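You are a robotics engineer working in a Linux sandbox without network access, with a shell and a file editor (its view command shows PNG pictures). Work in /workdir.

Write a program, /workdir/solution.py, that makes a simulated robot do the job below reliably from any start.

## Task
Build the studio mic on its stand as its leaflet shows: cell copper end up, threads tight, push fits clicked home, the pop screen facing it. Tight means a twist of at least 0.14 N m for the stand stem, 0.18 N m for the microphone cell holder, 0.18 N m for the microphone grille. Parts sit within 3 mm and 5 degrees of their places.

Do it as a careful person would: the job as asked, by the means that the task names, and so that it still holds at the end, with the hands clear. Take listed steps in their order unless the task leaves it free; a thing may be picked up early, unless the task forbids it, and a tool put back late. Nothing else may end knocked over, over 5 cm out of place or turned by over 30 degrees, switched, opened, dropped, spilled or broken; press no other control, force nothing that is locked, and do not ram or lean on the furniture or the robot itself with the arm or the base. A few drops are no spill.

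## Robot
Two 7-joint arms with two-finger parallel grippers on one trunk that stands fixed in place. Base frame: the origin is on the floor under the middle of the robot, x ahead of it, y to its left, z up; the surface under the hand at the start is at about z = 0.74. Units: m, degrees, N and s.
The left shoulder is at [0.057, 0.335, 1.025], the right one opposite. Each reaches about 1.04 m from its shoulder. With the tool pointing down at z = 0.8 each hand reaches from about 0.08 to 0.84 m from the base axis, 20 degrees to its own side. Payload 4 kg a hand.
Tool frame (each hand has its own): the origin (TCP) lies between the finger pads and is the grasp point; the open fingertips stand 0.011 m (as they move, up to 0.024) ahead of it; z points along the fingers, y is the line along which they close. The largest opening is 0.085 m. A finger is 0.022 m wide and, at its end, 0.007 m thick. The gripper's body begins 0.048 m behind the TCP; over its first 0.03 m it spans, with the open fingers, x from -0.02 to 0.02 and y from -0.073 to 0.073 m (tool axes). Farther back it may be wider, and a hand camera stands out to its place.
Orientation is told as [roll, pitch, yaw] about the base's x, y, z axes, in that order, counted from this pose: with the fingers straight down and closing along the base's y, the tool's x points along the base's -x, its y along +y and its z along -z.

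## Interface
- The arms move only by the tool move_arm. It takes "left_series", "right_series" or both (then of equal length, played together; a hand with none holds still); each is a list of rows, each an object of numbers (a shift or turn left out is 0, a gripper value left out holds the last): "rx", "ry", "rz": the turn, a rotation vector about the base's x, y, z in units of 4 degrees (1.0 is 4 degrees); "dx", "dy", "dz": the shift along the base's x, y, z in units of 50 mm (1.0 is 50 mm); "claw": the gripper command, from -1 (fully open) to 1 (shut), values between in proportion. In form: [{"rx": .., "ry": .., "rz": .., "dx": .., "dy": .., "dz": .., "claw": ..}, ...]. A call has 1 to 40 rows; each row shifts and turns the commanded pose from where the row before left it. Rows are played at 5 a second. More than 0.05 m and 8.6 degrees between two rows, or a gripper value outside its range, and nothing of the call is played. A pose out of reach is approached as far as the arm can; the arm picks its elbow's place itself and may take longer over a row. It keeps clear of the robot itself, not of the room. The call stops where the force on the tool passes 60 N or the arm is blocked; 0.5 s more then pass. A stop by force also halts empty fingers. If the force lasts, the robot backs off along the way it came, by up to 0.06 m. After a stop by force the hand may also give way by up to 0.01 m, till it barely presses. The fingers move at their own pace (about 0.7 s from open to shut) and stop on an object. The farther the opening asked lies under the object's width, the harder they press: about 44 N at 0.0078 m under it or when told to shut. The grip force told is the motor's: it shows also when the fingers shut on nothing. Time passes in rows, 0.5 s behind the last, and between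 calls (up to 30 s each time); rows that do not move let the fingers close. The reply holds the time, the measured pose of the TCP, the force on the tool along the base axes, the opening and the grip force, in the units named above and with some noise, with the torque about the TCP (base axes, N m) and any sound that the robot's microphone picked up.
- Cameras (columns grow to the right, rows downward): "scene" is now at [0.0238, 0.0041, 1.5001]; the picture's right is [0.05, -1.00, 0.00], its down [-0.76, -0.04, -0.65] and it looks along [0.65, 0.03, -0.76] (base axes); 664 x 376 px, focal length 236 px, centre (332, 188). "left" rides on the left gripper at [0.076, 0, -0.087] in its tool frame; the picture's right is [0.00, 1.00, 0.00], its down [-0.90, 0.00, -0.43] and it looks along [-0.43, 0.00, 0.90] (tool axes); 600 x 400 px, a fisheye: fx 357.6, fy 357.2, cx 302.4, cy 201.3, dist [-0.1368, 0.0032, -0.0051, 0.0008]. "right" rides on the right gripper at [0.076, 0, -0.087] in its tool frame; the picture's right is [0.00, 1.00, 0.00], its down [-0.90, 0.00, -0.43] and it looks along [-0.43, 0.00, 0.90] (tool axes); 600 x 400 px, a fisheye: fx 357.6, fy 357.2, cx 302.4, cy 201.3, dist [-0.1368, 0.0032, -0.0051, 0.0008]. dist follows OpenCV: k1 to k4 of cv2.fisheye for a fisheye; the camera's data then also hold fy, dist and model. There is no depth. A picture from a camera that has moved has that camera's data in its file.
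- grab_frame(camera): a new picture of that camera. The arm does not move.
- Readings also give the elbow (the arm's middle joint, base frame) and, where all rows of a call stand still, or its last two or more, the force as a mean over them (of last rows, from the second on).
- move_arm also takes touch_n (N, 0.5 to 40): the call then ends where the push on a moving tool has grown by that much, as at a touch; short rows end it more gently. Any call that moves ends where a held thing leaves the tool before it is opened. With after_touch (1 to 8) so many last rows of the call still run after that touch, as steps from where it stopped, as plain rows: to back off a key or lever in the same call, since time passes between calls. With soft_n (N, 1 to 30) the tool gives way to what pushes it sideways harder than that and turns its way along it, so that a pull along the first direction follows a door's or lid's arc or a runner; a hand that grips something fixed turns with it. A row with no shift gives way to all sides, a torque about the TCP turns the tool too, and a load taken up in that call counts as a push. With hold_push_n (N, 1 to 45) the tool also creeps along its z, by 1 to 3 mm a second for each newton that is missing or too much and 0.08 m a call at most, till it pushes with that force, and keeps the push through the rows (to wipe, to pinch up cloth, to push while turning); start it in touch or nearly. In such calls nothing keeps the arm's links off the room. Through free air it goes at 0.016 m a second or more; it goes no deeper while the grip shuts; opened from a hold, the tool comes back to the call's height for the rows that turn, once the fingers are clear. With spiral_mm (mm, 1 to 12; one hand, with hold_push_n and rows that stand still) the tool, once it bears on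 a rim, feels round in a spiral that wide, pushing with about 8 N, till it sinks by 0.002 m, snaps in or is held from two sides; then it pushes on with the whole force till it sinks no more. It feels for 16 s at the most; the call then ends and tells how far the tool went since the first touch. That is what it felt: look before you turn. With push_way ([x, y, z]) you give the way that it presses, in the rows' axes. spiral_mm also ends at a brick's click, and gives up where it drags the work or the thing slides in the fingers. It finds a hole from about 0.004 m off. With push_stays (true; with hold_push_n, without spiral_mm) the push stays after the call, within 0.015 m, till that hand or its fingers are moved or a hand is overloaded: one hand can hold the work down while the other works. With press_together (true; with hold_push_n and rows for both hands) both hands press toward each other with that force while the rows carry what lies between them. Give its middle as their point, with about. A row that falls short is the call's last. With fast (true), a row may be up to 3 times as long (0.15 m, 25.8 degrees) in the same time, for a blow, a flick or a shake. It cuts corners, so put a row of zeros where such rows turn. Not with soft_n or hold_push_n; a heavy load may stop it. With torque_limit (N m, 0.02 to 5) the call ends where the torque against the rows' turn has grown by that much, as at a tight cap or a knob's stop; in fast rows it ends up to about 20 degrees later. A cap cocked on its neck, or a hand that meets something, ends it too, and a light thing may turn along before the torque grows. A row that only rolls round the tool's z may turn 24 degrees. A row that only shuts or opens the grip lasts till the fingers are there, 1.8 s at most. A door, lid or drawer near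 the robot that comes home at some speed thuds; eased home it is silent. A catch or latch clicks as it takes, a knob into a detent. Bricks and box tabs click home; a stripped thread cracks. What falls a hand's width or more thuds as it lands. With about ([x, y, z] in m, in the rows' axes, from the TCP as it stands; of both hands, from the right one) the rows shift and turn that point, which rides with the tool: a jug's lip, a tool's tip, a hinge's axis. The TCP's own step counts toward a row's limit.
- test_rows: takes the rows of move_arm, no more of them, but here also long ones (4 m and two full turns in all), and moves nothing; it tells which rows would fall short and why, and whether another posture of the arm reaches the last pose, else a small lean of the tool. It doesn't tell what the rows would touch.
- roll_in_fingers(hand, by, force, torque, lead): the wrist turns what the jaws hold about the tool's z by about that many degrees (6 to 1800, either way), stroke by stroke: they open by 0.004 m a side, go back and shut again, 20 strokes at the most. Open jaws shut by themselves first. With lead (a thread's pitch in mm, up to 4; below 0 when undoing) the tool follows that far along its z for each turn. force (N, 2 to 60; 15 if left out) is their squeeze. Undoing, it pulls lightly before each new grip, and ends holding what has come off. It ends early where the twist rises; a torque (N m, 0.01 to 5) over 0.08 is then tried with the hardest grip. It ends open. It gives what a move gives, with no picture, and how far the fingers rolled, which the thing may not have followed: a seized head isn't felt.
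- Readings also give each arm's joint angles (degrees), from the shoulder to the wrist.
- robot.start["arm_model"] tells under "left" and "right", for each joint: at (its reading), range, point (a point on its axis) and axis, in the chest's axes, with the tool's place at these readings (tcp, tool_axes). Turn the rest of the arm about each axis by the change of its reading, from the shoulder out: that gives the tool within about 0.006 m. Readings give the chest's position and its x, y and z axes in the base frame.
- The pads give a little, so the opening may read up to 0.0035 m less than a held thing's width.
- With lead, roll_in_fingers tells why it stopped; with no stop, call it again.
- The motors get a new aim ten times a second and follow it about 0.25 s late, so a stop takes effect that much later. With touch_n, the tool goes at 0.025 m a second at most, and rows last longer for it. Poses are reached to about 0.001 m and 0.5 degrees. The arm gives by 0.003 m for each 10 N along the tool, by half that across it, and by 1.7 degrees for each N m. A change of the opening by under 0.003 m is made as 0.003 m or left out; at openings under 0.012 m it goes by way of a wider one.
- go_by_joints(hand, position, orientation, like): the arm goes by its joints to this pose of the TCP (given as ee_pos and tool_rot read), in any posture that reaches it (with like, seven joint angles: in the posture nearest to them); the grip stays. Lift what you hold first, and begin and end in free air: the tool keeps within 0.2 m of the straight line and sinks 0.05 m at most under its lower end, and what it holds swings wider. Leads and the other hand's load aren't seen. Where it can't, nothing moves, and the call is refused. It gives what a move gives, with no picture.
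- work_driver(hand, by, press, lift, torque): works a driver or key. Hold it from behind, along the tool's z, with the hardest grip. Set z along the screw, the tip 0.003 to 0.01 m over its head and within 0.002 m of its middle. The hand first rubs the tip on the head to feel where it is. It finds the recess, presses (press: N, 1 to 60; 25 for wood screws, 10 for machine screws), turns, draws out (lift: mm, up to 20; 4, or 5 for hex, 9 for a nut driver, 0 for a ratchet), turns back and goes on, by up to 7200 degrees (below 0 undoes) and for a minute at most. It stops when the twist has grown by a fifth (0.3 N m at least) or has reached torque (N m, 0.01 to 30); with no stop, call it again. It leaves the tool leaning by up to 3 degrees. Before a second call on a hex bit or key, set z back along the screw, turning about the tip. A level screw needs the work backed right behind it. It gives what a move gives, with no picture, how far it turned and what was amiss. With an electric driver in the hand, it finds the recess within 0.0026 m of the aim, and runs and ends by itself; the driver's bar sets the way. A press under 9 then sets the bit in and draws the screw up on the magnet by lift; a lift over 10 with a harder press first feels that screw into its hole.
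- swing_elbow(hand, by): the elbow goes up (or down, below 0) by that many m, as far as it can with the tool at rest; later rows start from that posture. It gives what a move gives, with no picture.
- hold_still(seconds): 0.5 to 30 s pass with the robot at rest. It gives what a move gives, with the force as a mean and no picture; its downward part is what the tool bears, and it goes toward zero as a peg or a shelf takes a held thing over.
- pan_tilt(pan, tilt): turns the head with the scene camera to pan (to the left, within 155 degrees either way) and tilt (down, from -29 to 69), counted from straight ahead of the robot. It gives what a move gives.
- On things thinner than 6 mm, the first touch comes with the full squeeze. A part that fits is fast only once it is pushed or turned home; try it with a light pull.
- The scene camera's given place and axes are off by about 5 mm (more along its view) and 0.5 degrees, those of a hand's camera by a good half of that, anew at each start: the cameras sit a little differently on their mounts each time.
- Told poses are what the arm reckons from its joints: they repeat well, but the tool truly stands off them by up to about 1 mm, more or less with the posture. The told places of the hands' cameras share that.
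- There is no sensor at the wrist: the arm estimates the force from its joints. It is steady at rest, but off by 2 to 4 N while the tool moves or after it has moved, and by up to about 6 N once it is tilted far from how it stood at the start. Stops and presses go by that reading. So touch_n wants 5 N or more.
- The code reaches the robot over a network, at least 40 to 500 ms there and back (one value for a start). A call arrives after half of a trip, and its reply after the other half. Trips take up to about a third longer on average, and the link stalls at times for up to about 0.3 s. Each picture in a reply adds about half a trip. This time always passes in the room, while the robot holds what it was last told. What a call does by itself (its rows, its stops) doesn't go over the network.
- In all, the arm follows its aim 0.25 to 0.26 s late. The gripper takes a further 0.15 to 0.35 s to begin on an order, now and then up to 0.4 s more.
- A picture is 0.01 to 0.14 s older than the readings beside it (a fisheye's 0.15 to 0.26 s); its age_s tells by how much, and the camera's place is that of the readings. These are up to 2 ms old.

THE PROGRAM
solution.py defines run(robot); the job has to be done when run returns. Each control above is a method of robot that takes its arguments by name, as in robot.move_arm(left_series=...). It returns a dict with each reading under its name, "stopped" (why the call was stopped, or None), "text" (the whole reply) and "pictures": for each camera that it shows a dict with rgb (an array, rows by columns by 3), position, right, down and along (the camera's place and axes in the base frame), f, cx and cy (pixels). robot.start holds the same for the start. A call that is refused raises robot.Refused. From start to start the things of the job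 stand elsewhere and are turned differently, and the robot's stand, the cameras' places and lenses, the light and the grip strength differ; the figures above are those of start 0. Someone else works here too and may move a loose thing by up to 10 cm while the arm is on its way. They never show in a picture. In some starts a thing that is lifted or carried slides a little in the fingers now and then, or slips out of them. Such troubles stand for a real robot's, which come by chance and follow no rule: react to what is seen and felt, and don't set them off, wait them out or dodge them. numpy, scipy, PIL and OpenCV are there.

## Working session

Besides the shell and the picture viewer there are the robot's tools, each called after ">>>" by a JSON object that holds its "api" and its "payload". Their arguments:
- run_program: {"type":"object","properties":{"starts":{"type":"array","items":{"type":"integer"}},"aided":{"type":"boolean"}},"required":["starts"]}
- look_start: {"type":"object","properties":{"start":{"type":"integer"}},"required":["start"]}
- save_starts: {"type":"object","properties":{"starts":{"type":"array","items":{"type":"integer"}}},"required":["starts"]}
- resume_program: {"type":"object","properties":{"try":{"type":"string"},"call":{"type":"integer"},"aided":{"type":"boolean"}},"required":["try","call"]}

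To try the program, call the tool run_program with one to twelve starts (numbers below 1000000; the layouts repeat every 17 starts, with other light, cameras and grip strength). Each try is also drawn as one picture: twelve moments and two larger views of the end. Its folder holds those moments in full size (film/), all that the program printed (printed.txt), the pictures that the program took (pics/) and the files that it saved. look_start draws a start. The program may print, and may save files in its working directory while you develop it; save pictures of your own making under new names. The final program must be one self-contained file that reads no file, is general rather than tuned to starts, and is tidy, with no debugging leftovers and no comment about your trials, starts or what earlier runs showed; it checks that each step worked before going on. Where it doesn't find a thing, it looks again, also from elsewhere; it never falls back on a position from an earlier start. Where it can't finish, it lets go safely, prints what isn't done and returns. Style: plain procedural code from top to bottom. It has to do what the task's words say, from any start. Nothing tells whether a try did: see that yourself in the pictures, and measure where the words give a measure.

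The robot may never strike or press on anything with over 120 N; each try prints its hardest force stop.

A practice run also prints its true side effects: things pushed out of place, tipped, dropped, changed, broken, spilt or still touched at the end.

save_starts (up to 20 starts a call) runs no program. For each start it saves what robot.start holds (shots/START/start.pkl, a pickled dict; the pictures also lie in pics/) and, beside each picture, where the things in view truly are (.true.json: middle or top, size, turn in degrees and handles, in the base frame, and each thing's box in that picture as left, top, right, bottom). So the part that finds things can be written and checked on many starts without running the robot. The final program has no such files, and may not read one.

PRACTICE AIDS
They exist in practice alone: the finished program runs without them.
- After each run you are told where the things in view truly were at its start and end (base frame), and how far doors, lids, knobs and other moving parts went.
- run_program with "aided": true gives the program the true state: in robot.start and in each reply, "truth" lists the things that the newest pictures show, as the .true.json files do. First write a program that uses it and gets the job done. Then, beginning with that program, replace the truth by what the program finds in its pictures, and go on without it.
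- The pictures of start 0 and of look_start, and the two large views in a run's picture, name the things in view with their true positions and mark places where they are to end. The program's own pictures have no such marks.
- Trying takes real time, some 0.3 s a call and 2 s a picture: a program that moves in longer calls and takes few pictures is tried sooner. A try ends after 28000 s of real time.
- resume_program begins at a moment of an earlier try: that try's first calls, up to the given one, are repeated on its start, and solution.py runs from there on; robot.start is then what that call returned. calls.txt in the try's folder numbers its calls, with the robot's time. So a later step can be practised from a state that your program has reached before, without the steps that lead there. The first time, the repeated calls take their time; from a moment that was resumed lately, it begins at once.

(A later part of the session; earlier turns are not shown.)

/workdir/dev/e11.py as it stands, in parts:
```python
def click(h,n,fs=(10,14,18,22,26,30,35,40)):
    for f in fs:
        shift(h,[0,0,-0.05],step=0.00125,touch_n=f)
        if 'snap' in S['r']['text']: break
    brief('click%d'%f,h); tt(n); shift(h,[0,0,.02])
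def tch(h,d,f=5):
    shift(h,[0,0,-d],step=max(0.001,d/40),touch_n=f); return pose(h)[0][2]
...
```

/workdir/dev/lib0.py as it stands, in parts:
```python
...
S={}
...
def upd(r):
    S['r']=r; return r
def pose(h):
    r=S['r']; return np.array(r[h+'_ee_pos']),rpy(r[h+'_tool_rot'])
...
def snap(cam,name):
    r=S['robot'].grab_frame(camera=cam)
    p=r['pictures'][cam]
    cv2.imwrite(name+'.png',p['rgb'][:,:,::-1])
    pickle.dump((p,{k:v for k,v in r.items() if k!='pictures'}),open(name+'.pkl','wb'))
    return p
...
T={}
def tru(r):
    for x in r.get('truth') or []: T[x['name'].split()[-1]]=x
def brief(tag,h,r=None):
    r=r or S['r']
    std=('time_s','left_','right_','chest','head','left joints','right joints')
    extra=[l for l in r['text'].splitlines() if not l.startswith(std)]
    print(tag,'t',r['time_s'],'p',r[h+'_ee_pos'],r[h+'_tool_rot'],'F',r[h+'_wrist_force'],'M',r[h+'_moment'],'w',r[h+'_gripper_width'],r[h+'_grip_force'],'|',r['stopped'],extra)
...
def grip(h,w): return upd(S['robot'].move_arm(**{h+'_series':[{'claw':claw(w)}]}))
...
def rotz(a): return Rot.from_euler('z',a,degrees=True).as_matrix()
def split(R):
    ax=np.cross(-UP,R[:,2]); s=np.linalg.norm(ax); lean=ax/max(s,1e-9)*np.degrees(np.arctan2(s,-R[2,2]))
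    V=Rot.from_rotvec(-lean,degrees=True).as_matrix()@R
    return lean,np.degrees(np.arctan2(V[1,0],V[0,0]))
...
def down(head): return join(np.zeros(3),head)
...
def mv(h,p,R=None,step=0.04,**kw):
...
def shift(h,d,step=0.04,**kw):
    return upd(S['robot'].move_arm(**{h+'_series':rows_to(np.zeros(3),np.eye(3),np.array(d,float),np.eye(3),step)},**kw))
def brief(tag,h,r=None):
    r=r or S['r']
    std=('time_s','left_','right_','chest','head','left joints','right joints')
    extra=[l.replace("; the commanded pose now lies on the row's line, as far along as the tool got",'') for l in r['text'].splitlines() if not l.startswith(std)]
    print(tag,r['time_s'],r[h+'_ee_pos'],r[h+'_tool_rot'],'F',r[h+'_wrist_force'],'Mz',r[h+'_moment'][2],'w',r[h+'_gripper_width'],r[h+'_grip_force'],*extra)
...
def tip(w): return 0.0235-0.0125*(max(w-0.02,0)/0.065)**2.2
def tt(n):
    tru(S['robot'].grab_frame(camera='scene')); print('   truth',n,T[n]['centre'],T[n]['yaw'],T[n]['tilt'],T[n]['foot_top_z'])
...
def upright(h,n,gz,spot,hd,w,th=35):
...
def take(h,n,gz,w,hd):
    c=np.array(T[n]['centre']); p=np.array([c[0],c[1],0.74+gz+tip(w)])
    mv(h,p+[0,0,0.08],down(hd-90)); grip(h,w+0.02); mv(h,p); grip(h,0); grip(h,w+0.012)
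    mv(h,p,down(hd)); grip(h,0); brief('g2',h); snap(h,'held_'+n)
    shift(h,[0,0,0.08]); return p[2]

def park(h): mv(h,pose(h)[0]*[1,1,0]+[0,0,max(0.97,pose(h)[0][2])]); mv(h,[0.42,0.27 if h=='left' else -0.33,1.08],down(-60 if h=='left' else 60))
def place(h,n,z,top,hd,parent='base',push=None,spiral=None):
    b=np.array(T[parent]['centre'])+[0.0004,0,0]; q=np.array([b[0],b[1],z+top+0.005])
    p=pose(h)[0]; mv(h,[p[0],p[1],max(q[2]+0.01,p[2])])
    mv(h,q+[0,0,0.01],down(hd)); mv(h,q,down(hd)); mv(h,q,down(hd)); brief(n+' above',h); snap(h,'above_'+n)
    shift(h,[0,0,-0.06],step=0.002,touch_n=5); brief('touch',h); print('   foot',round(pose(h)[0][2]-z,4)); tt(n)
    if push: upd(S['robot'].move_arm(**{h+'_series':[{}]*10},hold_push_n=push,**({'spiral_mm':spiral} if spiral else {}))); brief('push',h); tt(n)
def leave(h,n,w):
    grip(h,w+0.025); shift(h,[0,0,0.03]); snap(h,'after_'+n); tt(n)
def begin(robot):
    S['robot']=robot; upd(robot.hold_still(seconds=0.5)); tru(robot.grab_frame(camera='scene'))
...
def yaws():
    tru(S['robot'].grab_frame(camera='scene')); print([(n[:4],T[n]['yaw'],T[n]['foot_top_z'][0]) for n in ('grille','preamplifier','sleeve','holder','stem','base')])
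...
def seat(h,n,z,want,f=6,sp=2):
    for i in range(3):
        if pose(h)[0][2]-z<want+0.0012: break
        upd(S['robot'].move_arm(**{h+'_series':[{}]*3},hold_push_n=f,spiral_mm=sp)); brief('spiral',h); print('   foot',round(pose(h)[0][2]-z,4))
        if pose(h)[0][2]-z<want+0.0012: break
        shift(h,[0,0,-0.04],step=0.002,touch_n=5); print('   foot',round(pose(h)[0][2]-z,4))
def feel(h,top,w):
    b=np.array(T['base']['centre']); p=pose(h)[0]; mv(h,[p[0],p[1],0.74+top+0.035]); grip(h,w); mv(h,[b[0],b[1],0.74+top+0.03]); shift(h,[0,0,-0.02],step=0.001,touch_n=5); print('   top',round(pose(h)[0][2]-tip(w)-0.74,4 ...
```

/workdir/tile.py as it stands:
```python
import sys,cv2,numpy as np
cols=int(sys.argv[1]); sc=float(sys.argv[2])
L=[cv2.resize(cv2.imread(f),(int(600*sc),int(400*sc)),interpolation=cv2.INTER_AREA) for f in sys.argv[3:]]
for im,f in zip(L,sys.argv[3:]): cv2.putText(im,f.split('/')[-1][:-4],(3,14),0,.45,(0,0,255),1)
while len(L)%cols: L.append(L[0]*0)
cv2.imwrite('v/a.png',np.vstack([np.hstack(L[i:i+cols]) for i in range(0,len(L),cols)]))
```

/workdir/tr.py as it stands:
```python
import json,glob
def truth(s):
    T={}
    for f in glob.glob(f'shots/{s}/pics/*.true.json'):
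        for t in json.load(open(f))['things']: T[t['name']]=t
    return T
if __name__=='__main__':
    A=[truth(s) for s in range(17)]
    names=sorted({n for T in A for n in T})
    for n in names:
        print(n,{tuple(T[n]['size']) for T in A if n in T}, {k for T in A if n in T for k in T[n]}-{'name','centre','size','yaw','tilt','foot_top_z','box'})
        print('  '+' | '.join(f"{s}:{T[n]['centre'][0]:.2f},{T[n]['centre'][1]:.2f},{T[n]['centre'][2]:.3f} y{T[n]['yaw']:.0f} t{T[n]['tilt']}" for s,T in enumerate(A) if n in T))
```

View /workdir/v/a.png

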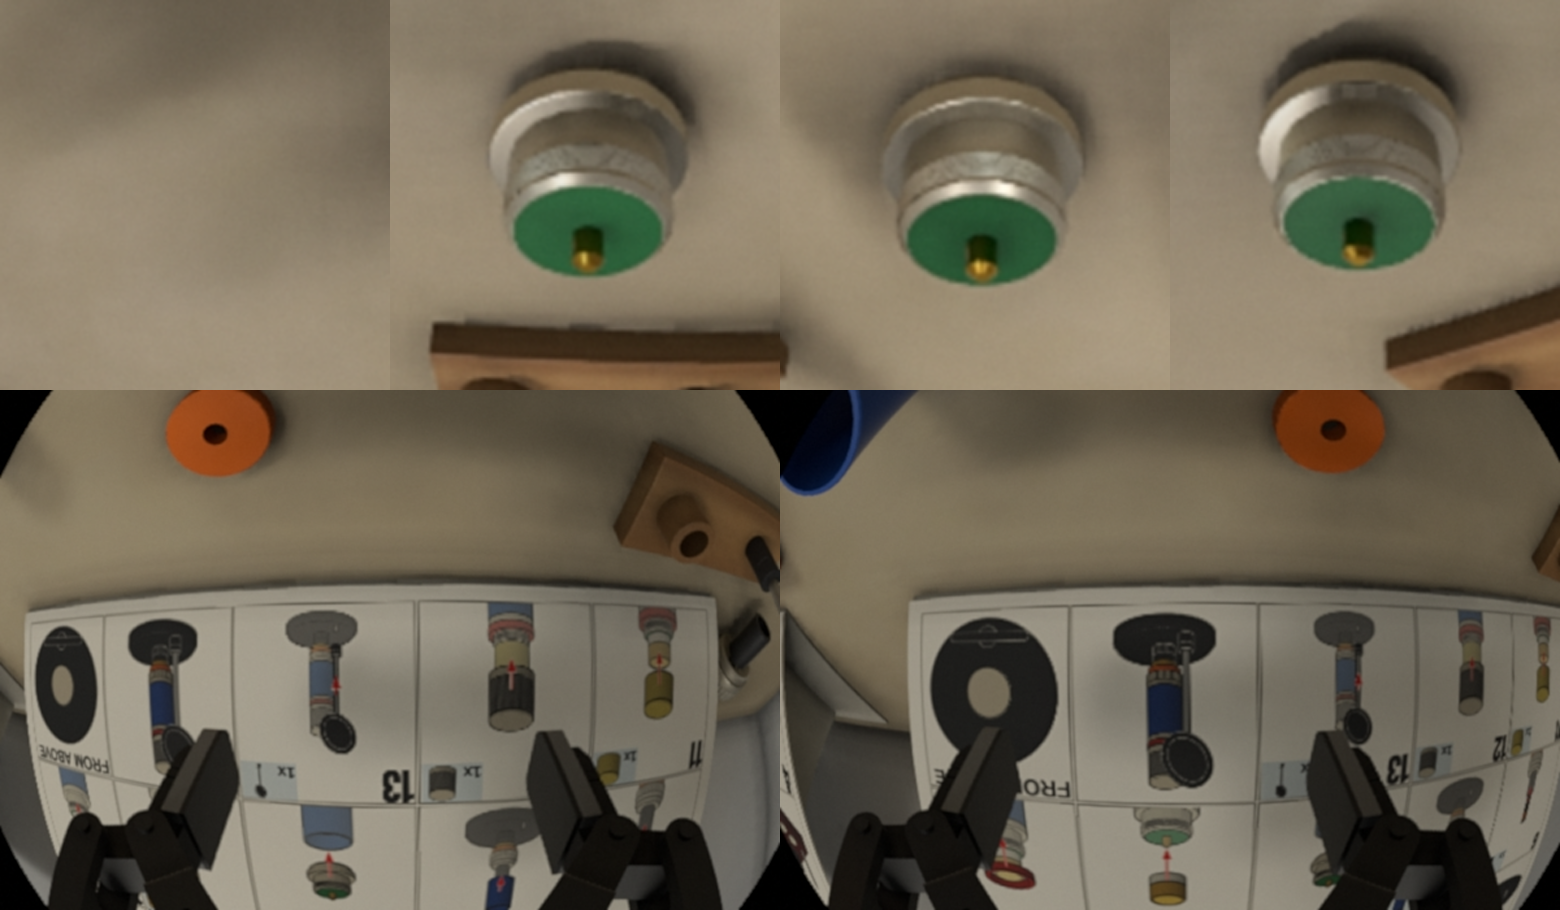

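```bash
cd /workdir; for r in 008 009 010 011 012 013 015; do echo == $r; sed -n '/^def run(robot):$/,/^class Logged/p' runs/${r}_start9/solution.py | head -12 | cut -c1-210; done; python -c "
from tr import truth
for k,v in truth(9).items(): print(k,v['size'])"
```

```text
== 008
def run(robot):
    S['robot']=robot; upd(robot.start); tru(robot.start); h='left'
    mv('right',[0.35,-0.45,1.08],down(60)); jt('right')
    upright(h,'stem',0.012,[0.34,0.12,0.74],60,0.026)
    z=take(h,'stem',0.004,0.026,0)
    b=np.array(T['base']['centre']); q=np.array([b[0],b[1],z+0.028+0.006])
    mv(h,q+[0,0,0.05],down(0)); mv(h,q,down(0)); mv(h,q,down(0)); brief('above',h); snap(h,'above')
    shift(h,[0,0,-0.02],step=0.002,touch_n=5); brief('touch',h)
    upd(robot.move_arm(left_series=[{}]*5,hold_push_n=8,spiral_mm=4)); brief('spiral',h); tt('stem')
    upd(robot.roll_in_fingers(hand=h,by=720,force=20,torque=0.2,lead=1.25)); brief('roll',h); jt(h); tt('stem')
    upd(robot.roll_in_fingers(hand=h,by=720,force=20,torque=0.2,lead=1.25)); brief('roll',h); tt('stem')
    upd(robot.roll_in_fingers(hand=h,by=720,force=20,torque=0.2,lead=1.25)); brief('roll',h); tt('stem')
== 009
def run(robot):
    begin(robot); h='left'
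    z=take(h,'spacer',0.002,0.03,-20); place(h,'spacer',z,0.066,-20); leave(h,'spacer',0.03); park(h)
    h='right'
    z=take(h,'damper',0.002,0.038,40); place(h,'damper',z,0.066,30); leave(h,'damper',0.038); shift(h,[0,0,.06])
    upright(h,'holder',0.010,[0.33,-0.14,0.74],-60,0.042)
    z=take(h,'holder',0.003,0.042,60); place(h,'holder',z,0.066,30,push=8,spiral=4)
    upd(robot.roll_in_fingers(hand=h,by=1800,force=20,torque=0.3,lead=1.25)); brief('roll',h); tt('holder'); tt('stem'); tt('base')
    leave(h,'holder',0.042); shift(h,[0,0,.06]); park(h); h='left'
    z=take(h,'cell',0.038,0.014,-20); place(h,'cell',z,0.118,-20); leave(h,'cell',0.014); park(h); h='right'
    upright(h,'sleeve',0.045,[0.33,-0.14,0.74],-60,0.042)
    z=take(h,'sleeve',0.040,0.042,60); place(h,'sleeve',z,0.135,30,push=15)
== 010
def run(robot):
    begin(robot); h='right'
    shift(h,[0,0,0.1]); k=tip(0.042)-0.008; hd=-60
    spot=np.array([0.33,-0.14,0.74]); u=rotz(hd)[:,0]
    R2=join(-np.cross(UP,u)*55,hd); p2=spot+[0,0,0.01]-R2[:,2]*k
    mv(h,p2+[0,0,0.1],R2); jt(h); brief('turned',h)
    like=ik(h,p2+[0,0,.1],R2,25)[0]; print(like.round())
    upd(robot.go_by_joints(hand=h,position=(p2+[0,0,.1]).tolist(),orientation=to_rpy(R2).tolist(),like=like.tolist())); jt(h); brief('joints',h)
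    mv(h,p2+[0,0,0.008],R2); shift(h,[0,0,-0.014],step=0.002,touch_n=5); brief('put',h); jt(h)
    grip(h,0.07); shift(h,[0,0,0.1]); tt('holder')
    z=take(h,'holder',0.003,0.042,60); place(h,'holder',z,0.066,30,push=8,spiral=4)
    upd(robot.roll_in_fingers(hand=h,by=1800,force=20,torque=0.3,lead=1.25)); brief('roll',h); tt('holder'); tt('stem'); tt('base')
== 011
def run(robot):
    begin(robot); h='right'
    shift(h,[0,0,0.1]); k=tip(0.042)-0.008; hd=-60
    spot=np.array([0.33,-0.14,0.74]); u=rotz(hd)[:,0]
    R2=join(-np.cross(UP,u)*55,hd); p2=spot+[0,0,0.01]-R2[:,2]*k
    p0,Ra=pose(h); l0,h0=split(Ra); l1,h1=split(R2)
    for f in np.linspace(.125,1,8):
        mv(h,p0+(p2+[0,0,.1]-p0)*f,join(l0+(l1-l0)*f,h0+(h1-h0)*f)); jt(h); print('      sw0',ik(h,*pose(h))[0].round(),S['r']['time_s'])
    like=ik(h,p2+[0,0,.1],R2,25)[0]; print(like.round())
    upd(robot.go_by_joints(hand=h,position=(p2+[0,0,.1]).tolist(),orientation=to_rpy(R2).tolist(),like=like.tolist())); jt(h); brief('joints',h)
    mv(h,p2+[0,0,0.008],R2); shift(h,[0,0,-0.014],step=0.002,touch_n=5); brief('put',h); jt(h)
    grip(h,0.07); shift(h,[0,0,0.1]); tt('holder')
== 012
def run(robot):
    begin(robot); h='right'
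    shift(h,[0,0,0.1]); k=tip(0.042)-0.008; hd=-60
    spot=np.array([0.33,-0.14,0.74]); u=rotz(hd)[:,0]
    R2=join(-np.cross(UP,u)*55,hd); p2=spot+[0,0,0.01]-R2[:,2]*k
    p0,Ra=pose(h); l0,h0=split(Ra); l1,h1=split(R2)
    for f in np.linspace(.125,1,8):
        mv(h,p0+(p2+[0,0,.1]-p0)*f,join(l0+(l1-l0)*f,h0+(h1-h0)*f))
    like=ik(h,p2+[0,0,.1],R2,25)[0]; print(like.round())
    mv(h,p2+[0,0,0.008],R2); shift(h,[0,0,-0.014],step=0.002,touch_n=5); brief('put',h); jt(h)
    grip(h,0.07); shift(h,[0,0,0.1]); tt('holder')
    z=take(h,'holder',0.003,0.042,60); place(h,'holder',z,0.066,30,push=8,spiral=4)
== 013
def run(robot):
    begin(robot); h='left'
    shift(h,[0,0,-0.03]); grip(h,0); pull(h,'preamplifier')
    upd(robot.move_arm(left_series=[{}]*15,hold_push_n=45)); brief('push',h); tt('preamplifier')
    pull(h,'preamplifier')
    grip(h,0.06); shift(h,[0,0,.05]); park(h); h='right'
    t=np.array([0.632,-0.026,0.88])
    p,R=look_pose(t+[0.0,-0.13,0.06],t,90); mv(h,p,R); robot.hold_still(seconds=.5); snap(h,'side'); 
    mv(h,[.6,-.2,.95],down(30))
    z=take(h,'capsule',0.004,0.025,40); place(h,'capsule',z,0.176,30,push=15)
    upd(robot.move_arm(right_series=[{}]*10,hold_push_n=30)); brief('push',h); tt('capsule'); pull(h,'capsule')
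    leave(h,'capsule',0.025); park(h); h='left'
== 015
def run(robot):
    begin(robot); h='right'; S['flip']=-90
    upd(robot.roll_in_fingers(hand=h,by=1800,force=20,torque=0.3,lead=1.25)); brief('roll',h); yaws()
    leave(h,'holder',0.042); shift(h,[0,0,.06]); park(h); h='left'
    z=take(h,'cell',0.038,0.014,-20); place(h,'cell',z,0.118,-20); leave(h,'cell',0.014); park(h); h='right'
    upright(h,'sleeve',0.045,[0.33,-0.14,0.74],-60,0.042)
    z=take(h,'sleeve',0.040,0.042,60); place(h,'sleeve',z,0.135,30); push(h,'sleeve',20); pull(h,'sleeve')
    leave(h,'sleeve',0.042)
    shift(h,[0,0,.03]); park(h); h='left'
    z=take(h,'preamplifier',0.014,0.033,-20); place(h,'preamplifier',z,0.142,-30); push(h,'preamplifier',20); pull(h,'preamplifier')

class Logged:
microphone stand base [0.124, 0.124, 0.031]
brass spacer [0.03, 0.03, 0.008]
orange rubber damper [0.038, 0.038, 0.008]
copper-topped cell [0.014, 0.014, 0.05]
red trim ring [0.043, 0.043, 0.008]
yellow foam liner [0.032, 0.032, 0.029]
stand stem [0.026, 0.026, 0.048]
microphone cell holder [0.042, 0.042, 0.06]
blue microphone sleeve [0.042, 0.042, 0.066]
microphone preamplifier [0.042, 0.042, 0.038]
microphone capsule [0.025, 0.025, 0.022]
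microphone grille [0.042, 0.042, 0.047]
pop screen [0.076, 0.018, 0.206]
```

```bash
cd /workdir; python - <<'E'
from tr import truth
import numpy as np
for s in range(17):
    t=truth(s); b=t['microphone stand base']; p=t['pop screen']; pb=t.get('peg board')
    print(s,'base',b['centre'][:2],'pin dir',(b['yaw']-90+180)%360-180,'pop',p['centre'][:2],p['yaw'],p['tilt'],'dL %.3f'%np.hypot(p['centre'][0]-.06,p['centre'][1]-.33),'dR %.3f'%np.hypot(p['centre'][0]-.06,p['centre'][1]+.33), pb and (pb['centre'][:2],pb['yaw']))
E
```

```text
0 base [0.561, 0.104] pin dir -178.0 pop [0.776, 0.31] -94.0 0 dL 0.716 dR 0.960 None
1 base [0.696, 0.018] pin dir 95.0 pop [0.594, 0.215] -86.0 0 dL 0.546 dR 0.763 ([0.596, 0.19], -86.0)
2 base [0.624, 0.016] pin dir -180.0 pop [0.702, 0.251] -84.0 0 dL 0.647 dR 0.866 None
3 base [0.667, 0.016] pin dir -165.0 pop [0.643, 0.26] -89.0 0 dL 0.587 dR 0.829 None
4 base [0.637, 0.02] pin dir -180.0 pop [0.649, 0.203] -98.0 0 dL 0.603 dR 0.794 None
5 base [0.647, 0.007] pin dir -173.0 pop [0.69, 0.206] -95.0 0 dL 0.642 dR 0.827 ([0.688, 0.181], -95.0)
6 base [0.651, 0.081] pin dir -178.0 pop [0.703, 0.251] -84.0 0 dL 0.648 dR 0.867 ([0.706, 0.226], -84.0)
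7 base [0.665, 0.073] pin dir 168.0 pop [0.701, 0.259] -91.0 0 dL 0.645 dR 0.871 ([0.701, 0.234], -91.0)
8 base [0.431, -0.208] pin dir 17.0 pop [0.726, 0.223] -80.0 0 dL 0.675 dR 0.866 ([0.73, 0.198], -80.0)
9 base [0.633, -0.026] pin dir -91.0 pop [0.707, 0.227] -94.0 0 dL 0.655 dR 0.854 None
10 base [0.608, 0.027] pin dir 175.0 pop [0.73, 0.156] -95.0 0 dL 0.692 dR 0.828 None
11 base [0.628, -0.008] pin dir -173.0 pop [0.707, 0.205] -90.0 0 dL 0.659 dR 0.840 None
12 base [0.652, -0.036] pin dir -121.0 pop [0.709, 0.192] -87.0 0 dL 0.664 dR 0.833 ([0.71, 0.167], -87.0)
13 base [0.618, 0.021] pin dir 176.0 pop [0.658, 0.204] -100.0 0 dL 0.611 dR 0.802 ([0.654, 0.179], -100.0)
14 base [0.637, 0.02] pin dir -180.0 pop [0.628, 0.213] -120.0 0 dL 0.580 dR 0.786 None
15 base [0.59, 0.06] pin dir -103.0 pop [0.712, 0.248] -97.0 0 dL 0.657 dR 0.871 None
16 base [0.604, -0.015] pin dir -9.0 pop [0.725, 0.164] -101.0 0 dL 0.685 dR 0.828 ([0.72, 0.139], -101.0)
```

```bash
cd /workdir; python - <<'E'
s=open('dev/e11.py').read()
open('dev/lib0.py','a').write('\n'+s.split('def run')[0]+'def yaws'+s.split('def yaws')[1]+'''
def exact(h,p,R,n=6):
    for i in range(n):
        if np.linalg.norm((pose(h)[0]-p)[:2])<0.00025 and i: break
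        mv(h,p,R)
''')
E
cat > dev/e12.py <<'E'
def screw(h,n,t):
    for i in range(4):
        r=upd(S['robot'].roll_in_fingers(hand=h,by=1800,force=20,torque=t,lead=1.25))
        if 'rose' in r['text']: break
    brief('roll',h); tt(n)
def run(robot):
    begin(robot); h='left'; park('right'); S['flip']=-90
    upright(h,'stem',0.012,[0.34,0.12,0.74],60,0.026)
    z=take(h,'stem',0.004,0.026,0); place(h,'stem',z,0.028,-20); seat(h,'stem',z,.023,8,3); screw(h,'stem',.25); shift(h,[0,0,.08])
    z=take(h,'spacer',0.002,0.03,-20); place(h,'spacer',z,0.066,-20); leave(h,'spacer',0.03); park(h); h='right'
    z=take(h,'damper',0.002,0.038,40); place(h,'damper',z,0.066,30); leave(h,'damper',0.038); shift(h,[0,0,.06])
    upright(h,'holder',0.010,[0.33,-0.14,0.74],-60,0.042)
    z=take(h,'holder',0.003,0.042,60); place(h,'holder',z,0.066,30); seat(h,'holder',z,.061,8,3); screw(h,'holder',.3)
    leave(h,'holder',0.042); shift(h,[0,0,.06]); park(h); h='left'
    z=take(h,'cell',0.038,0.014,-20); place(h,'cell',z,0.118,-20); leave(h,'cell',0.014); park(h); h='right'
    upright(h,'sleeve',0.045,[0.33,-0.14,0.74],-60,0.042)
    z=take(h,'sleeve',0.040,0.042,60); place(h,'sleeve',z,0.125,30); leave(h,'sleeve',0.042); feel(h,0.142,0.032); click(h,'sleeve'); park(h); h='left'
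    z=take(h,'preamplifier',0.012,0.033,-20); place(h,'preamplifier',z,0.150,-30); print(tch(h,.02,10)-z)
    leave(h,'preamplifier',0.033); feel(h,0.168,0.016); click(h,'preamplifier',(15,20,25,30,35,40)); park(h); h='right'
    z=take(h,'capsule',0.008,0.025,30); place(h,'capsule',z,0.175,30); seat(h,'capsule',z,0.167,5,1.5)
    leave(h,'capsule',0.025); feel(h,0.189,0.004); click(h,'capsule'); park(h); h='left'
    z=take(h,'ring',0.0015,0.043,-20); place(h,'ring',z,0.19,-30)
    print('RING',[round(float(tch(h,.04,f)-z),4) for f in (8,12,16,20)]); tt('ring')
E
cat dev/lib0.py dev/e12.py dev/log.py > solution.py
```

```text
(no output)
```

>>> {"api": "run_program", "payload": {"starts": [26,43], "aided": true}}

```text
start 26: the program ran to its end; ended at 686 s after 293 calls; force stops 0; side effects: mc band is still touched; picture: runs/025_start26/film.png
truly, at the start (base frame, m): microphone stand base middle [0.633, -0.026, 0.755], turned -1.0 degrees; brass spacer middle [0.46, 0.22, 0.744], turned 22.0 degrees; orange rubber damper middle [0.498, -0.276, 0.744], turned -159.0 degrees; copper-topped cell middle [0.491, 0.274, 0.765], turned 49.0 degrees; red trim ring middle [0.399, 0.209, 0.744], turned 169.0 degrees; yellow foam liner middle [0.46, -0.105, 0.754], turned -75.0 degrees; stand stem middle [0.487, 0.151, 0.753], turned 92.0 degrees; microphone cell holder middle [0.513, 0.028, 0.761], turned 121.0 degrees; blue microphone sleeve middle [0.411, 0.004, 0.761], turned -97.0 degrees; microphone preamplifier middle [0.592, 0.194, 0.759], turned -7.0 degrees; microphone capsule middle [0.661, -0.262, 0.751], turned -111.0 degrees; microphone grille middle [0.681, -0.132, 0.763], turned -80.0 degrees; pop screen middle [0.707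, 0.227, 0.855], turned -94.0 degrees
truly, at the end (base frame, m): microphone stand base middle [0.633, -0.026, 0.755], turned -2.0 degrees; brass spacer middle [0.632, -0.025, 0.784], turned 22.0 degrees; orange rubber damper middle [0.633, -0.027, 0.792], turned -170.0 degrees; red trim ring middle [0.634, -0.026, 0.891], turned 159.0 degrees; yellow foam liner middle [0.46, -0.105, 0.754], turned -75.0 degrees; stand stem middle [0.633, -0.026, 0.782], turned -139.0 degrees; microphone cell holder middle [0.633, -0.026, 0.826], turned 69.0 degrees; blue microphone sleeve middle [0.633, -0.026, 0.847], turned 88.0 degrees; microphone preamplifier middle [0.633, -0.026, 0.893], turned -17.0 degrees; microphone capsule middle [0.633, -0.026, 0.916], turned -110.0 degrees; microphone grille middle [0.681, -0.132, 0.763], turned -80.0 degrees; pop screen middle [0.707, 0.227, 0.855], turned -94.0 degrees; microphone leaflet middle [0.856, 0.008, 0.873], turned -89.0 degrees; brass thumb nut middle [0.595, -0.463, 0.895], turned -90.0 degrees; peg board middle [0.705, 0.202, 0.754], turned -94.0 degrees; valve guard middle [0.595, -0.56, 0.881], turned -90.0 degrees
633, -0.025, 0.848] 88.0 0 [0.815, 0.881]
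   top 0.142
click22 518.1 [0.6338, -0.0266, 0.9047] [-0.1, 0.3, -150.1] F [-1.0, 0.8, 2.9] Mz -0.2 w 0.0264 0.1 heard: snap stopped in row 15 (right hand): the force on the tool changed by as much as was asked
   truth sleeve [0.633, -0.026, 0.847] 88.0 0 [0.814, 0.88]
g2 537.2 [0.5923, 0.1935, 0.7758] [0.2, 0.1, 159.9] F [0.5, -0.2, 4.3] Mz 0.1 w 0.0328 39.9
preamplifier above 543.9 [0.633, -0.0256, 0.9295] [0.1, 0.2, 150.3] F [-0.1, 0.1, 1.0] Mz 0.14 w 0.0328 39.5
touch 547.0 [0.6328, -0.026, 0.9116] [0.1, 0.2, 150.3] F [-0.3, -1.9, 2.1] Mz 0.22 w 0.0328 39.8 stopped in row 11 (left hand): the force on the tool changed by as much as was asked
   foot 0.1365
   truth preamplifier [0.633, -0.025, 0.895] -17.0 0 [0.876, 0.914]
0.13646238983183878
   truth preamplifier [0.633, -0.025, 0.895] -17.0 0 [0.876, 0.914]
   top 0.1669
click40 587.4 [0.6329, -0.0264, 0.9293] [0.2, 0.1, 149.9] F [-2.3, 1.9, 4.3] Mz 0.16 w 0.016 0.1 heard: snap stopped in row 28 (left hand): the force on the tool changed by as much as was asked
   truth preamplifier [0.633, -0.026, 0.893] -18.0 0 [0.874, 0.913]
g2 606.0 [0.661, -0.2612, 0.7704] [0.2, 0.2, -150.1] F [-2.1, -0.2, 0.3] Mz -0.13 w 0.0248 39.7
capsule above 612.1 [0.6332, -0.0259, 0.9513] [0.0, -0.2, -149.9] F [-1.6, -0.4, -0.6] Mz -0.28 w 0.0248 39.6
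touch 615.0 [0.6339, -0.0258, 0.9364] [0.0, -0.2, -149.9] F [-1.0, 0.6, 1.4] Mz -0.27 w 0.0248 39.6 stopped in row 11 (right hand): the force on the tool changed by as much as was asked
   foot 0.1649
   truth capsule [0.633, -0.026, 0.917] -111.0 0 [0.906, 0.928]
   truth capsule [0.633, -0.026, 0.917] -111.0 0 [0.906, 0.928]
   top 0.1887
click26 640.8 [0.6334, -0.025, 0.951] [0.3, 0.2, -149.9] F [-1.4, -0.5, 0.8] Mz -0.25 w 0.0 8.3 heard: snap stopped in row 20 (right hand): the force on the tool changed by as much as was asked
   truth capsule [0.633, -0.026, 0.916] -110.0 0 [0.905, 0.927]
g2 658.8 [0.3986, 0.2099, 0.7637] [-0.2, 0.0, 159.8] F [-0.4, 0.4, 2.1] Mz 0.18 w 0.0423 38.8
ring above 665.9 [0.6337, -0.0263, 0.9585] [0.3, 0.3, 149.6] F [1.0, -0.9, 0.1] Mz 0.09 w 0.0423 38.9
touch 670.4 [0.6332, -0.0257, 0.9271] [0.3, 0.3, 149.6] F [0.3, 1.9, 2.0] Mz 0.15 w 0.0423 40.2 stopped in row 18 (left hand): the force on the tool changed by as much as was asked
   foot 0.1634
   truth ring [0.634, -0.026, 0.907] 159.0 1 [0.903, 0.911]
RING [0.1634, 0.1633, 0.1631, 0.1467]
   truth ring [0.634, -0.026, 0.891] 159.0 1 [0.886, 0.895]

start 43: the program ran to its end; ended at 649 s after 290 calls; force stops 0; side effects: mc band is still touched; picture: runs/025_start43/film.png
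truly, at the start (base frame, m): microphone stand base middle [0.633, -0.026, 0.755], turned -1.0 degrees; brass spacer middle [0.46, 0.22, 0.744], turned 22.0 degrees; orange rubber damper middle [0.498, -0.276, 0.744], turned -159.0 degrees; copper-topped cell middle [0.491, 0.274, 0.765], turned 49.0 degrees; red trim ring middle [0.399, 0.209, 0.744], turned 169.0 degrees; yellow foam liner middle [0.46, -0.105, 0.754], turned -75.0 degrees; stand stem middle [0.487, 0.151, 0.753], turned 92.0 degrees; microphone cell holder middle [0.513, 0.028, 0.761], turned 121.0 degrees; blue microphone sleeve middle [0.411, 0.003, 0.761], turned -97.0 degrees; microphone preamplifier middle [0.592, 0.193, 0.759], turned -7.0 degrees; microphone capsule middle [0.661, -0.262, 0.751], turned -111.0 degrees; microphone grille middle [0.681, -0.132, 0.763], turned -80.0 degrees; pop screen middle [0.707, 0.227, 0.855], turned -94.0 degrees; peg board middle [0.705, 0.202, 0.754], turned -94.0 degrees
truly, at the end (base frame, m): microphone stand base middle [0.633, -0.026, 0.755], turned -1.0 degrees; brass spacer middle [0.634, -0.026, 0.784], turned 44.0 degrees; orange rubber damper middle [0.474, -0.2, 0.744], turned -157.0 degrees; red trim ring middle [0.634, -0.027, 0.906], turned 159.0 degrees; yellow foam liner middle [0.46, -0.105, 0.754], turned -75.0 degrees; stand stem middle [0.633, -0.026, 0.782], turned -137.0 degrees; microphone cell holder middle [0.633, -0.026, 0.826], turned 95.0 degrees; blue microphone sleeve middle [0.633, -0.026, 0.847], turned 90.0 degrees; microphone preamplifier middle [0.633, -0.026, 0.894], turned -18.0 degrees; microphone capsule middle [0.633, -0.026, 0.916], turned -113.0 degrees; microphone grille middle [0.681, -0.132, 0.763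], turned -80.0 degrees; pop screen middle [0.707, 0.227, 0.855], turned -94.0 degrees; microphone leaflet middle [0.856, 0.007, 0.873], turned -89.0 degrees; brass thumb nut middle [0.595, -0.463, 0.895], turned -90.0 degrees; peg board middle [0.705, 0.202, 0.754], turned -94.0 degrees; valve guard middle [0.595, -0.56, 0.881], turned -90.0 degrees
.027, 0.849] 90.0 0 [0.816, 0.882]
   top 0.1415
click22 506.4 [0.6344, -0.0233, 0.9037] [-0.1, 0.5, -149.9] F [-1.8, -1.0, 2.1] Mz -0.11 w 0.029 0.7 heard: snap stopped in row 19 (right hand): the force on the tool changed by as much as was asked
   truth sleeve [0.633, -0.026, 0.847] 90.0 0 [0.814, 0.88]
g2 524.5 [0.5919, 0.1932, 0.7751] [0.1, 0.0, 159.8] F [-0.4, -1.8, 2.4] Mz 0.07 w 0.0327 46.8
preamplifier above 531.8 [0.6337, -0.0256, 0.9303] [-0.2, 0.0, 150.1] F [1.4, -0.3, 0.0] Mz 0.1 w 0.0327 46.5
touch 534.8 [0.6328, -0.0265, 0.9111] [-0.1, 0.0, 150.1] F [0.9, -1.4, 2.3] Mz 0.06 w 0.0327 46.7 stopped in row 11 (left hand): the force on the tool changed by as much as was asked
   foot 0.136
   truth preamplifier [0.633, -0.026, 0.895] -18.0 0 [0.876, 0.914]
0.13596238983183884
   truth preamplifier [0.633, -0.026, 0.895] -18.0 0 [0.876, 0.914]
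   top 0.166
click30 562.4 [0.633, -0.0258, 0.9287] [0.3, 0.3, 149.9] F [0.2, -0.1, 3.9] Mz 0.04 w 0.0158 0.1 heard: snap stopped in row 22 (left hand): the force on the tool changed by as much as was asked
   truth preamplifier [0.633, -0.026, 0.894] -19.0 0 [0.874, 0.913]
g2 581.6 [0.6611, -0.2626, 0.7715] [0.0, -0.2, -150.0] F [-0.4, 0.0, 0.3] Mz 0.06 w 0.0248 46.7
capsule above 587.3 [0.6336, -0.0265, 0.9512] [-0.3, 0.0, -150.1] F [-0.7, -1.5, -0.9] Mz -0.18 w 0.0248 47.3
touch 589.7 [0.6333, -0.0264, 0.9379] [-0.3, 0.0, -150.0] F [1.0, -0.4, 1.4] Mz -0.09 w 0.0248 46.8 stopped in row 8 (right hand): the force on the tool changed by as much as was asked
   foot 0.1664
   truth capsule [0.633, -0.026, 0.917] -111.0 0 [0.906, 0.928]
   truth capsule [0.633, -0.026, 0.917] -111.0 0 [0.906, 0.928]
   top 0.1886
click18 606.4 [0.633, -0.0261, 0.9505] [0.2, 0.2, -150.0] F [0.6, -0.8, 1.3] Mz -0.15 w 0.0 22.4 heard: snap stopped in row 14 (right hand): the force on the tool changed by as much as was asked
   truth capsule [0.633, -0.026, 0.916] -113.0 0 [0.905, 0.927]
g2 624.5 [0.3983, 0.2097, 0.7642] [0.0, 0.1, 160.1] F [1.0, -1.1, 2.1] Mz 0.09 w 0.0422 45.9
ring above 631.3 [0.6333, -0.0258, 0.9582] [0.1, -0.1, 150.0] F [0.2, -0.8, 1.3] Mz 0.02 w 0.0422 46.9
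touch 635.8 [0.6333, -0.0268, 0.9271] [-0.2, 0.3, 150.0] F [-1.0, -1.3, 2.3] Mz 0.09 w 0.0422 46.1 stopped in row 19 (left hand): the force on the tool changed by as much as was asked
   foot 0.1634
   truth ring [0.634, -0.027, 0.908] 159.0 0 [0.904, 0.912]
RING [0.1628, 0.1627, 0.1626, 0.1618]
   truth ring [0.634, -0.027, 0.906] 159.0 3 [0.901, 0.912]
```

```bash
cd /workdir; sed -n '/^def screw/,/^def run/p' dev/e12.py | head -5 >> dev/lib0.py; cat > dev/e13.py <<'E'
def run(robot):
    begin(robot); h='left'; leave(h,'ring',0.043); shift(h,[0,0,.03]); park(h); h='right'
    b=np.array(T['base']['centre']); p=np.array([b[0],b[1],0.74+0.172+tip(.025)])
    mv(h,p+[0,0,.04],down(-60)); grip(h,.04); mv(h,p)
    for hd in (-60,30,-60,30):
        mv(h,pose(h)[0],down(hd)); a=pose(h)[0]; grip(h,0); upd(robot.hold_still(seconds=.5)); print('probe',hd,a,pose(h)[0],S['r']['right_wrist_force']); grip(h,.04)
    ax=pose(h)[0]; shift(h,[0,0,.04])
    c=np.array(T['liner']['centre']); p=np.array([c[0],c[1],0.74+0.016+tip(.03)])
    mv(h,p+[0,0,0.2],down(-60)); grip(h,0.05); mv(h,p); grip(h,0.030); grip(h,.045); exact(h,pose(h)[0],down(30)); grip(h,0.0308); brief('liner',h); z=pose(h)[0][2]; shift(h,[0,0,.21]); snap(h,'held_liner')
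    mv(h,[ax[0],ax[1],z+.2],down(30)); exact(h,np.array([ax[0],ax[1],z+.189]),down(30)); snap(h,'above_liner'); tt('liner')
    shift(h,[0,0,-0.022],step=.002); brief('down',h); tt('liner'); leave(h,'liner',0.032); shift(h,[0,0,.03]); tt('liner')
    c=np.array(T['grille']['centre']); mv(h,[c[0],c[1],0.98])
    z=take(h,'grille',0.012,0.042,30); place(h,'grille',z,0.198,30); screw(h,'grille',.25); yaws(); shift(h,[0,0,.05]); park(h); h='left'
    c=np.array(T['screen']['centre']); p=np.array([c[0],c[1],0.935]); hd=T['screen']['yaw']
    mv(h,[c[0]-.03,c[1],1.0],down(hd)); grip(h,.05); mv(h,[c[0],c[1],.985]); mv(h,p); snap(h,'pop0'); grip(h,0); brief('pop',h); shift(h,[0,0,.03],step=.003); snap(h,'pop1'); tt('screen')
    a=T['base']['yaw']-90; q=b+rotz(a)[:,0]*.049; q[2]=0.935+.006+.013+.005
    mv(h,[.53,.12,.98]); mv(h,[.53,-.11,.98],down(a+90)); mv(h,q+[0,-.02,0]); robot.hold_still(seconds=.5); snap(h,'pop2'); exact(h,q,down(a+90)); robot.hold_still(seconds=.5); snap(h,'pop3')
    print('POP',[round(float(tch(h,.03,f)-.935+.012),4) for f in (5,8)]); tt('screen'); brief('',h)
E
cat dev/lib0.py dev/e13.py dev/log.py > solution.py
```

```text
(no output)
```

>>> {"api": "resume_program", "payload": {"try": "025_start26", "call": 293, "aided": true}}

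```text
start 26: the program ran to its end; ended at 922 s after 105 calls; force stops 0; side effects: mc pop is still touched; picture: runs/026_start26/film.png
truly, at the start (base frame, m): microphone stand base middle [0.633, -0.026, 0.755], turned -1.0 degrees; brass spacer middle [0.46, 0.22, 0.744], turned 22.0 degrees; orange rubber damper middle [0.498, -0.276, 0.744], turned -159.0 degrees; copper-topped cell middle [0.491, 0.274, 0.765], turned 49.0 degrees; red trim ring middle [0.399, 0.209, 0.744], turned 169.0 degrees; yellow foam liner middle [0.46, -0.105, 0.754], turned -75.0 degrees; stand stem middle [0.487, 0.151, 0.753], turned 92.0 degrees; microphone cell holder middle [0.513, 0.028, 0.761], turned 121.0 degrees; blue microphone sleeve middle [0.411, 0.004, 0.761], turned -97.0 degrees; microphone preamplifier middle [0.592, 0.194, 0.759], turned -7.0 degrees; microphone capsule middle [0.661, -0.262, 0.751], turned -111.0 degrees; microphone grille middle [0.681, -0.132, 0.763], turned -80.0 degrees; pop screen middle [0.707, 0.227, 0.855], turned -94.0 degrees
truly, at the end (base frame, m): microphone stand base middle [0.633, -0.026, 0.755], turned -2.0 degrees; brass spacer middle [0.632, -0.025, 0.784], turned 25.0 degrees; orange rubber damper middle [0.633, -0.027, 0.792], turned -166.0 degrees; red trim ring middle [0.633, -0.026, 0.89], turned 155.0 degrees; stand stem middle [0.633, -0.026, 0.782], turned -136.0 degrees; microphone cell holder middle [0.633, -0.026, 0.826], turned 71.0 degrees; blue microphone sleeve middle [0.633, -0.026, 0.847], turned 88.0 degrees; microphone preamplifier middle [0.633, -0.026, 0.893], turned -21.0 degrees; microphone grille middle [0.633, -0.026, 0.918], turned -88.0 degrees; pop screen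 middle [0.628, -0.074, 0.874], turned -2.0 degrees; microphone leaflet middle [0.856, 0.008, 0.873], turned -89.0 degrees; brass thumb nut middle [0.595, -0.463, 0.895], turned -90.0 degrees; orange tray middle [0.677, -0.35, 0.754], turned -90.0 degrees; valve guard middle [0.595, -0.56, 0.881], turned -90.0 degrees; peg board middle [0.705, 0.203, 0.754], turned -94.0 degrees; valve middle [0.595, -0.51, 0.828], turned -90.0 degrees
   truth ring [0.633, -0.026, 0.891] 159.0 1 [0.886, 0.895]
probe -60 [ 0.634  -0.0261  0.9362] [ 0.6336 -0.0264  0.9364] [-2.7, -0.6, 1.1]
probe 30 [ 0.634  -0.0263  0.9358] [ 0.6337 -0.0258  0.9359] [-0.6, 1.4, 1.5]
probe -60 [ 0.634  -0.0266  0.9361] [ 0.6337 -0.0264  0.9363] [-1.7, -1.0, -0.3]
probe 30 [ 0.6336 -0.0261  0.9362] [ 0.6334 -0.0257  0.9361] [-1.2, 1.0, 0.4]
liner 741.2 [0.4592, -0.1049, 0.7795] [0.2, 0.0, -150.0] F [-0.8, -2.3, 0.3] Mz -0.11 w 0.0308 0.4
   truth liner [0.634, -0.026, 0.943] -74.0 0 [0.929, 0.958]
down 755.2 [0.633, -0.0259, 0.9457] [0.1, -0.2, -149.9] F [-0.6, -0.8, 0.2] Mz -0.08 w 0.0308 0.5
   truth liner [0.633, -0.026, 0.921] -77.0 3 [0.905, 0.936]
   truth liner [0.633, -0.026, 0.919] -78.0 0 [0.904, 0.933]
   truth liner [0.633, -0.026, 0.919] -78.0 0 [0.904, 0.933]
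g2 773.1 [0.6805, -0.1316, 0.7742] [0.1, 0.0, -149.8] F [-1.0, -0.1, 1.2] Mz -0.26 w 0.042 39.1
grille above 778.8 [0.6331, -0.0264, 0.977] [0.3, -0.2, -150.0] F [0.6, 0.6, 0.2] Mz -0.3 w 0.042 38.9
touch 784.4 [0.6328, -0.0258, 0.9318] [0.2, -0.2, -150.0] F [0.1, -1.2, 1.1] Mz -0.27 w 0.042 39.6 stopped in row 24 (right hand): the force on the tool changed by as much as was asked
   foot 0.1575
   truth grille [0.633, -0.026, 0.921] -81.0 0 [0.897, 0.944]
roll 886.8 [0.6336, -0.0258, 0.9303] [-0.4, 0.4, -159.3] F [-0.3, -0.7, -0.3] Mz -0.16 w 0.0615 0.1 fingers rolled: 203.0 strokes: 4 stopped: the twist at the wrist rose to the torque asked for
   truth grille [0.633, -0.026, 0.918] -88.0 0 [0.894, 0.941]
[('gril', -88.0, 0.894), ('prea', -21.0, 0.874), ('slee', 88.0, 0.814), ('hold', 71.0, 0.796), ('stem', -139.0, 0.758), ('base', -2.0, 0.74)]
pop 899.1 [0.7071, 0.226, 0.9353] [0.0, -0.3, 85.9] F [0.6, 0.2, 1.8] Mz 0.06 w 0.006 38.3
   truth screen [0.707, 0.228, 0.885] -94.0 0 [0.782, 0.988]
POP [0.0311, 0.0311]
   truth screen [0.628, -0.074, 0.874] -2.0 1 [0.77, 0.978]
 922.0 [0.6277, -0.0736, 0.9541] [0.7, 0.6, 178.1] F [0.5, 0.9, 0.7] Mz 0.2 w 0.006 39.0 stopped in row 8 (left hand): the force on the tool changed by as much as was asked
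```

```bash
cd /workdir; python - <<'E'
import pickle
for d in ('025_start26','026_start26','025_start43'):
  f=open('runs/%s/all.pkl'%d,'rb'); last=None; t=0; print(d)
  while 1:
    try: n,name,kw,r,p=pickle.load(f)
    except EOFError: break
    t=r.get('time_s',t)
    if name=='roll_in_fingers': print('  ROLL',t,kw['torque'],[l for l in r['text'].splitlines() if l.startswith(('fingers','stop','heard'))])
    if name=='grab_frame':
        T={x['name'].split()[-1]:x for x in r.get('truth') or []}
        y=[(k[:4],T[k]['yaw']) for k in ('base','stem','holder','sleeve','preamplifier','grille') if k in T and abs(T[k]['centre'][0]-.633)<.003]
        if 'stem' in T and y!=last: print(' ',n,t,*['%s %d'%a for a in y]); last=y
E
python tile.py 2 1.2 runs/026_start26/pop{0,1,2,3}.png
```

```text
025_start26
  2 1.1 base -1
  37 51.0 base -1 stem -140
  ROLL 117.6 0.25 ['fingers rolled: 900.0']
  ROLL 171.4 0.25 ['fingers rolled: 502.0', 'stopped: the twist at the wrist rose to the torque asked for']
  42 171.4 base -1 stem -137
  119 276.0 base -1 stem -137 hold 89
  ROLL 343.2 0.3 ['fingers rolled: 890.0']
  ROLL 408.1 0.3 ['fingers rolled: 563.0', 'stopped: the twist at the wrist rose to the torque asked for']
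  124 408.1 base -2 stem -139 hold 69
  191 499.2 base -2 stem -139 hold 69 slee 88
  218 543.9 base -2 stem -139 hold 69 slee 88 prea -17
  236 587.4 base -2 stem -139 hold 69 slee 88 prea -18
026_start26
  2 687.5 base -2 stem -139 hold 69 slee 88 prea -17
  ROLL 848.6 0.25 ['fingers rolled: 880.0']
  ROLL 886.8 0.25 ['fingers rolled: 203.0', 'stopped: the twist at the wrist rose to the torque asked for']
  85 897.1 base -2 stem -136 hold 71 slee 88 prea -21 gril -88
025_start43
  2 1.1 base -1
  37 50.1 base -1 stem -138
  ROLL 121.7 0.25 ['fingers rolled: 900.0']
  ROLL 175.6 0.25 ['fingers rolled: 500.0', 'stopped: the twist at the wrist rose to the torque asked for']
  43 175.6 base -1 stem -137
  120 271.6 base -1 stem -137 hold 93
  ROLL 339.4 0.3 ['fingers rolled: 890.0']
  ROLL 395.7 0.3 ['fingers rolled: 512.0', 'stopped: the twist at the wrist rose to the torque asked for']
  125 395.7 base -1 stem -137 hold 95
```

View /workdir/v/a.png

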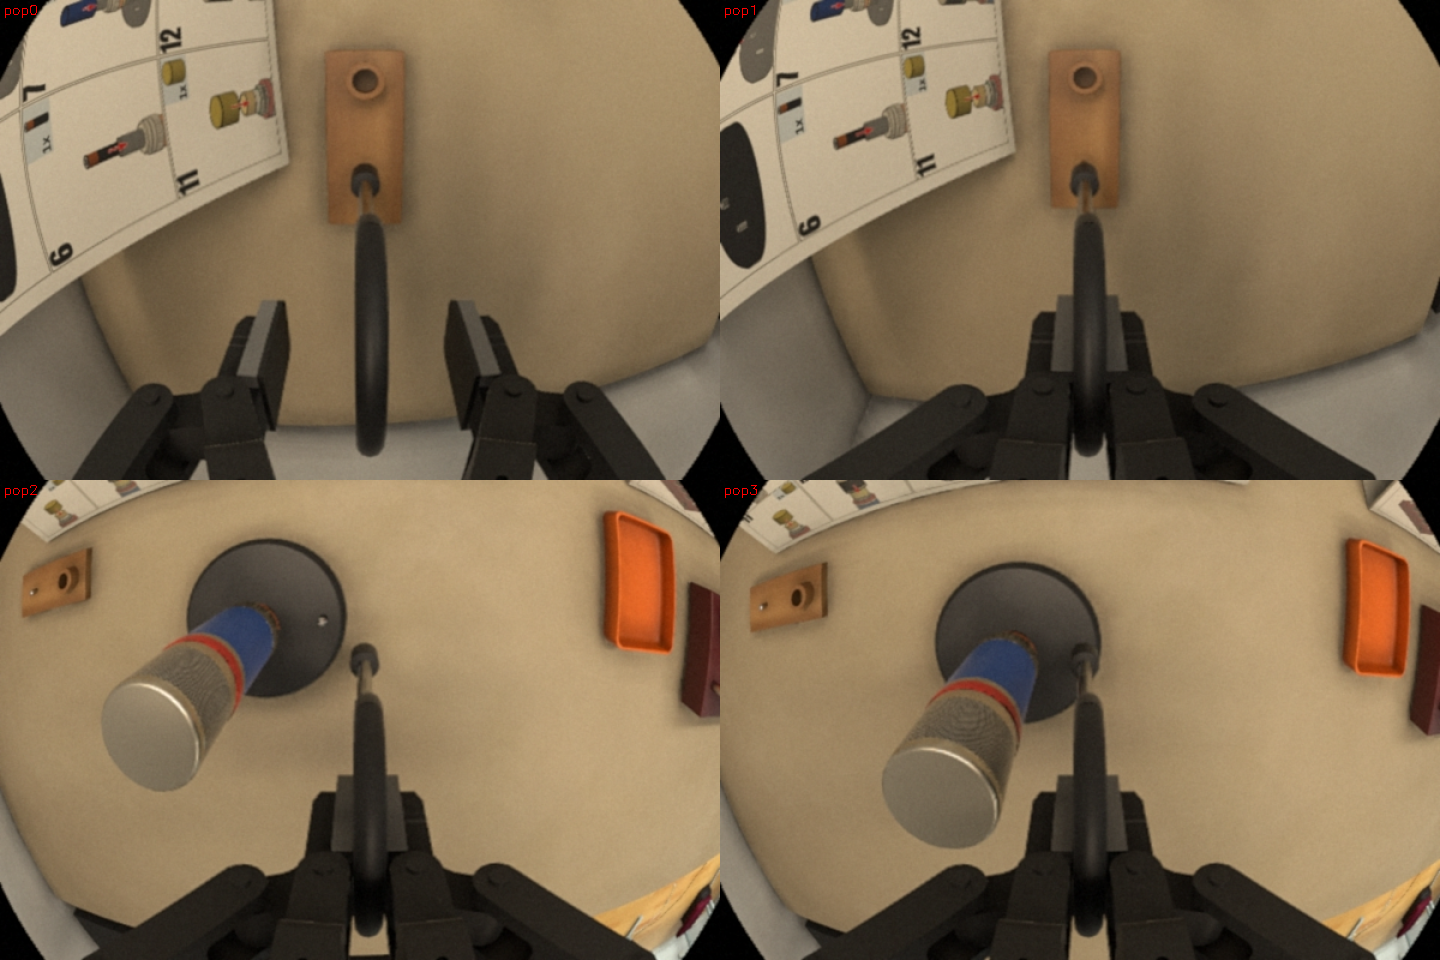

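```bash
cd /workdir; cat > dev/e14.py <<'E'
def turn(h,a,step=1,**kw):
    n=int(np.ceil(abs(a)/step)); return upd(S['robot'].move_arm(**{h+'_series':[{'rz':a/n/4}]*n+([{}]*3 if not kw else [])},**kw))
def run(robot):
    begin(robot); h='left'; print(T['stem'])
    def show(tag=''):
        r=S['r']; tru(robot.grab_frame(camera=h)); print(tag,'%.1f'%r[h+'_tool_rot'][2],r[h+'_moment'][2],int(T['stem']['yaw']),int(T['base']['yaw']),*[l[:40] for l in r['text'].splitlines() if l.startswith('heard')],'S' if r['stopped'] else '',end=' |')
    show('open'); grip(h,0); show('grip')
    for i in range(8): turn(h,1.5); show()
    turn(h,20,4); show('\nback')
    for i in range(20): turn(h,-2); show()
    turn(h,30,4); show('\nback')
    for t in (.1,.1,.2,.3,.4,.5,.7,1.0): turn(h,-39,1,torque_limit=t); show('\nT%.1f'%t)
E
cat dev/lib0.py dev/e14.py dev/log.py > solution.py
```

```text
(no output)
```

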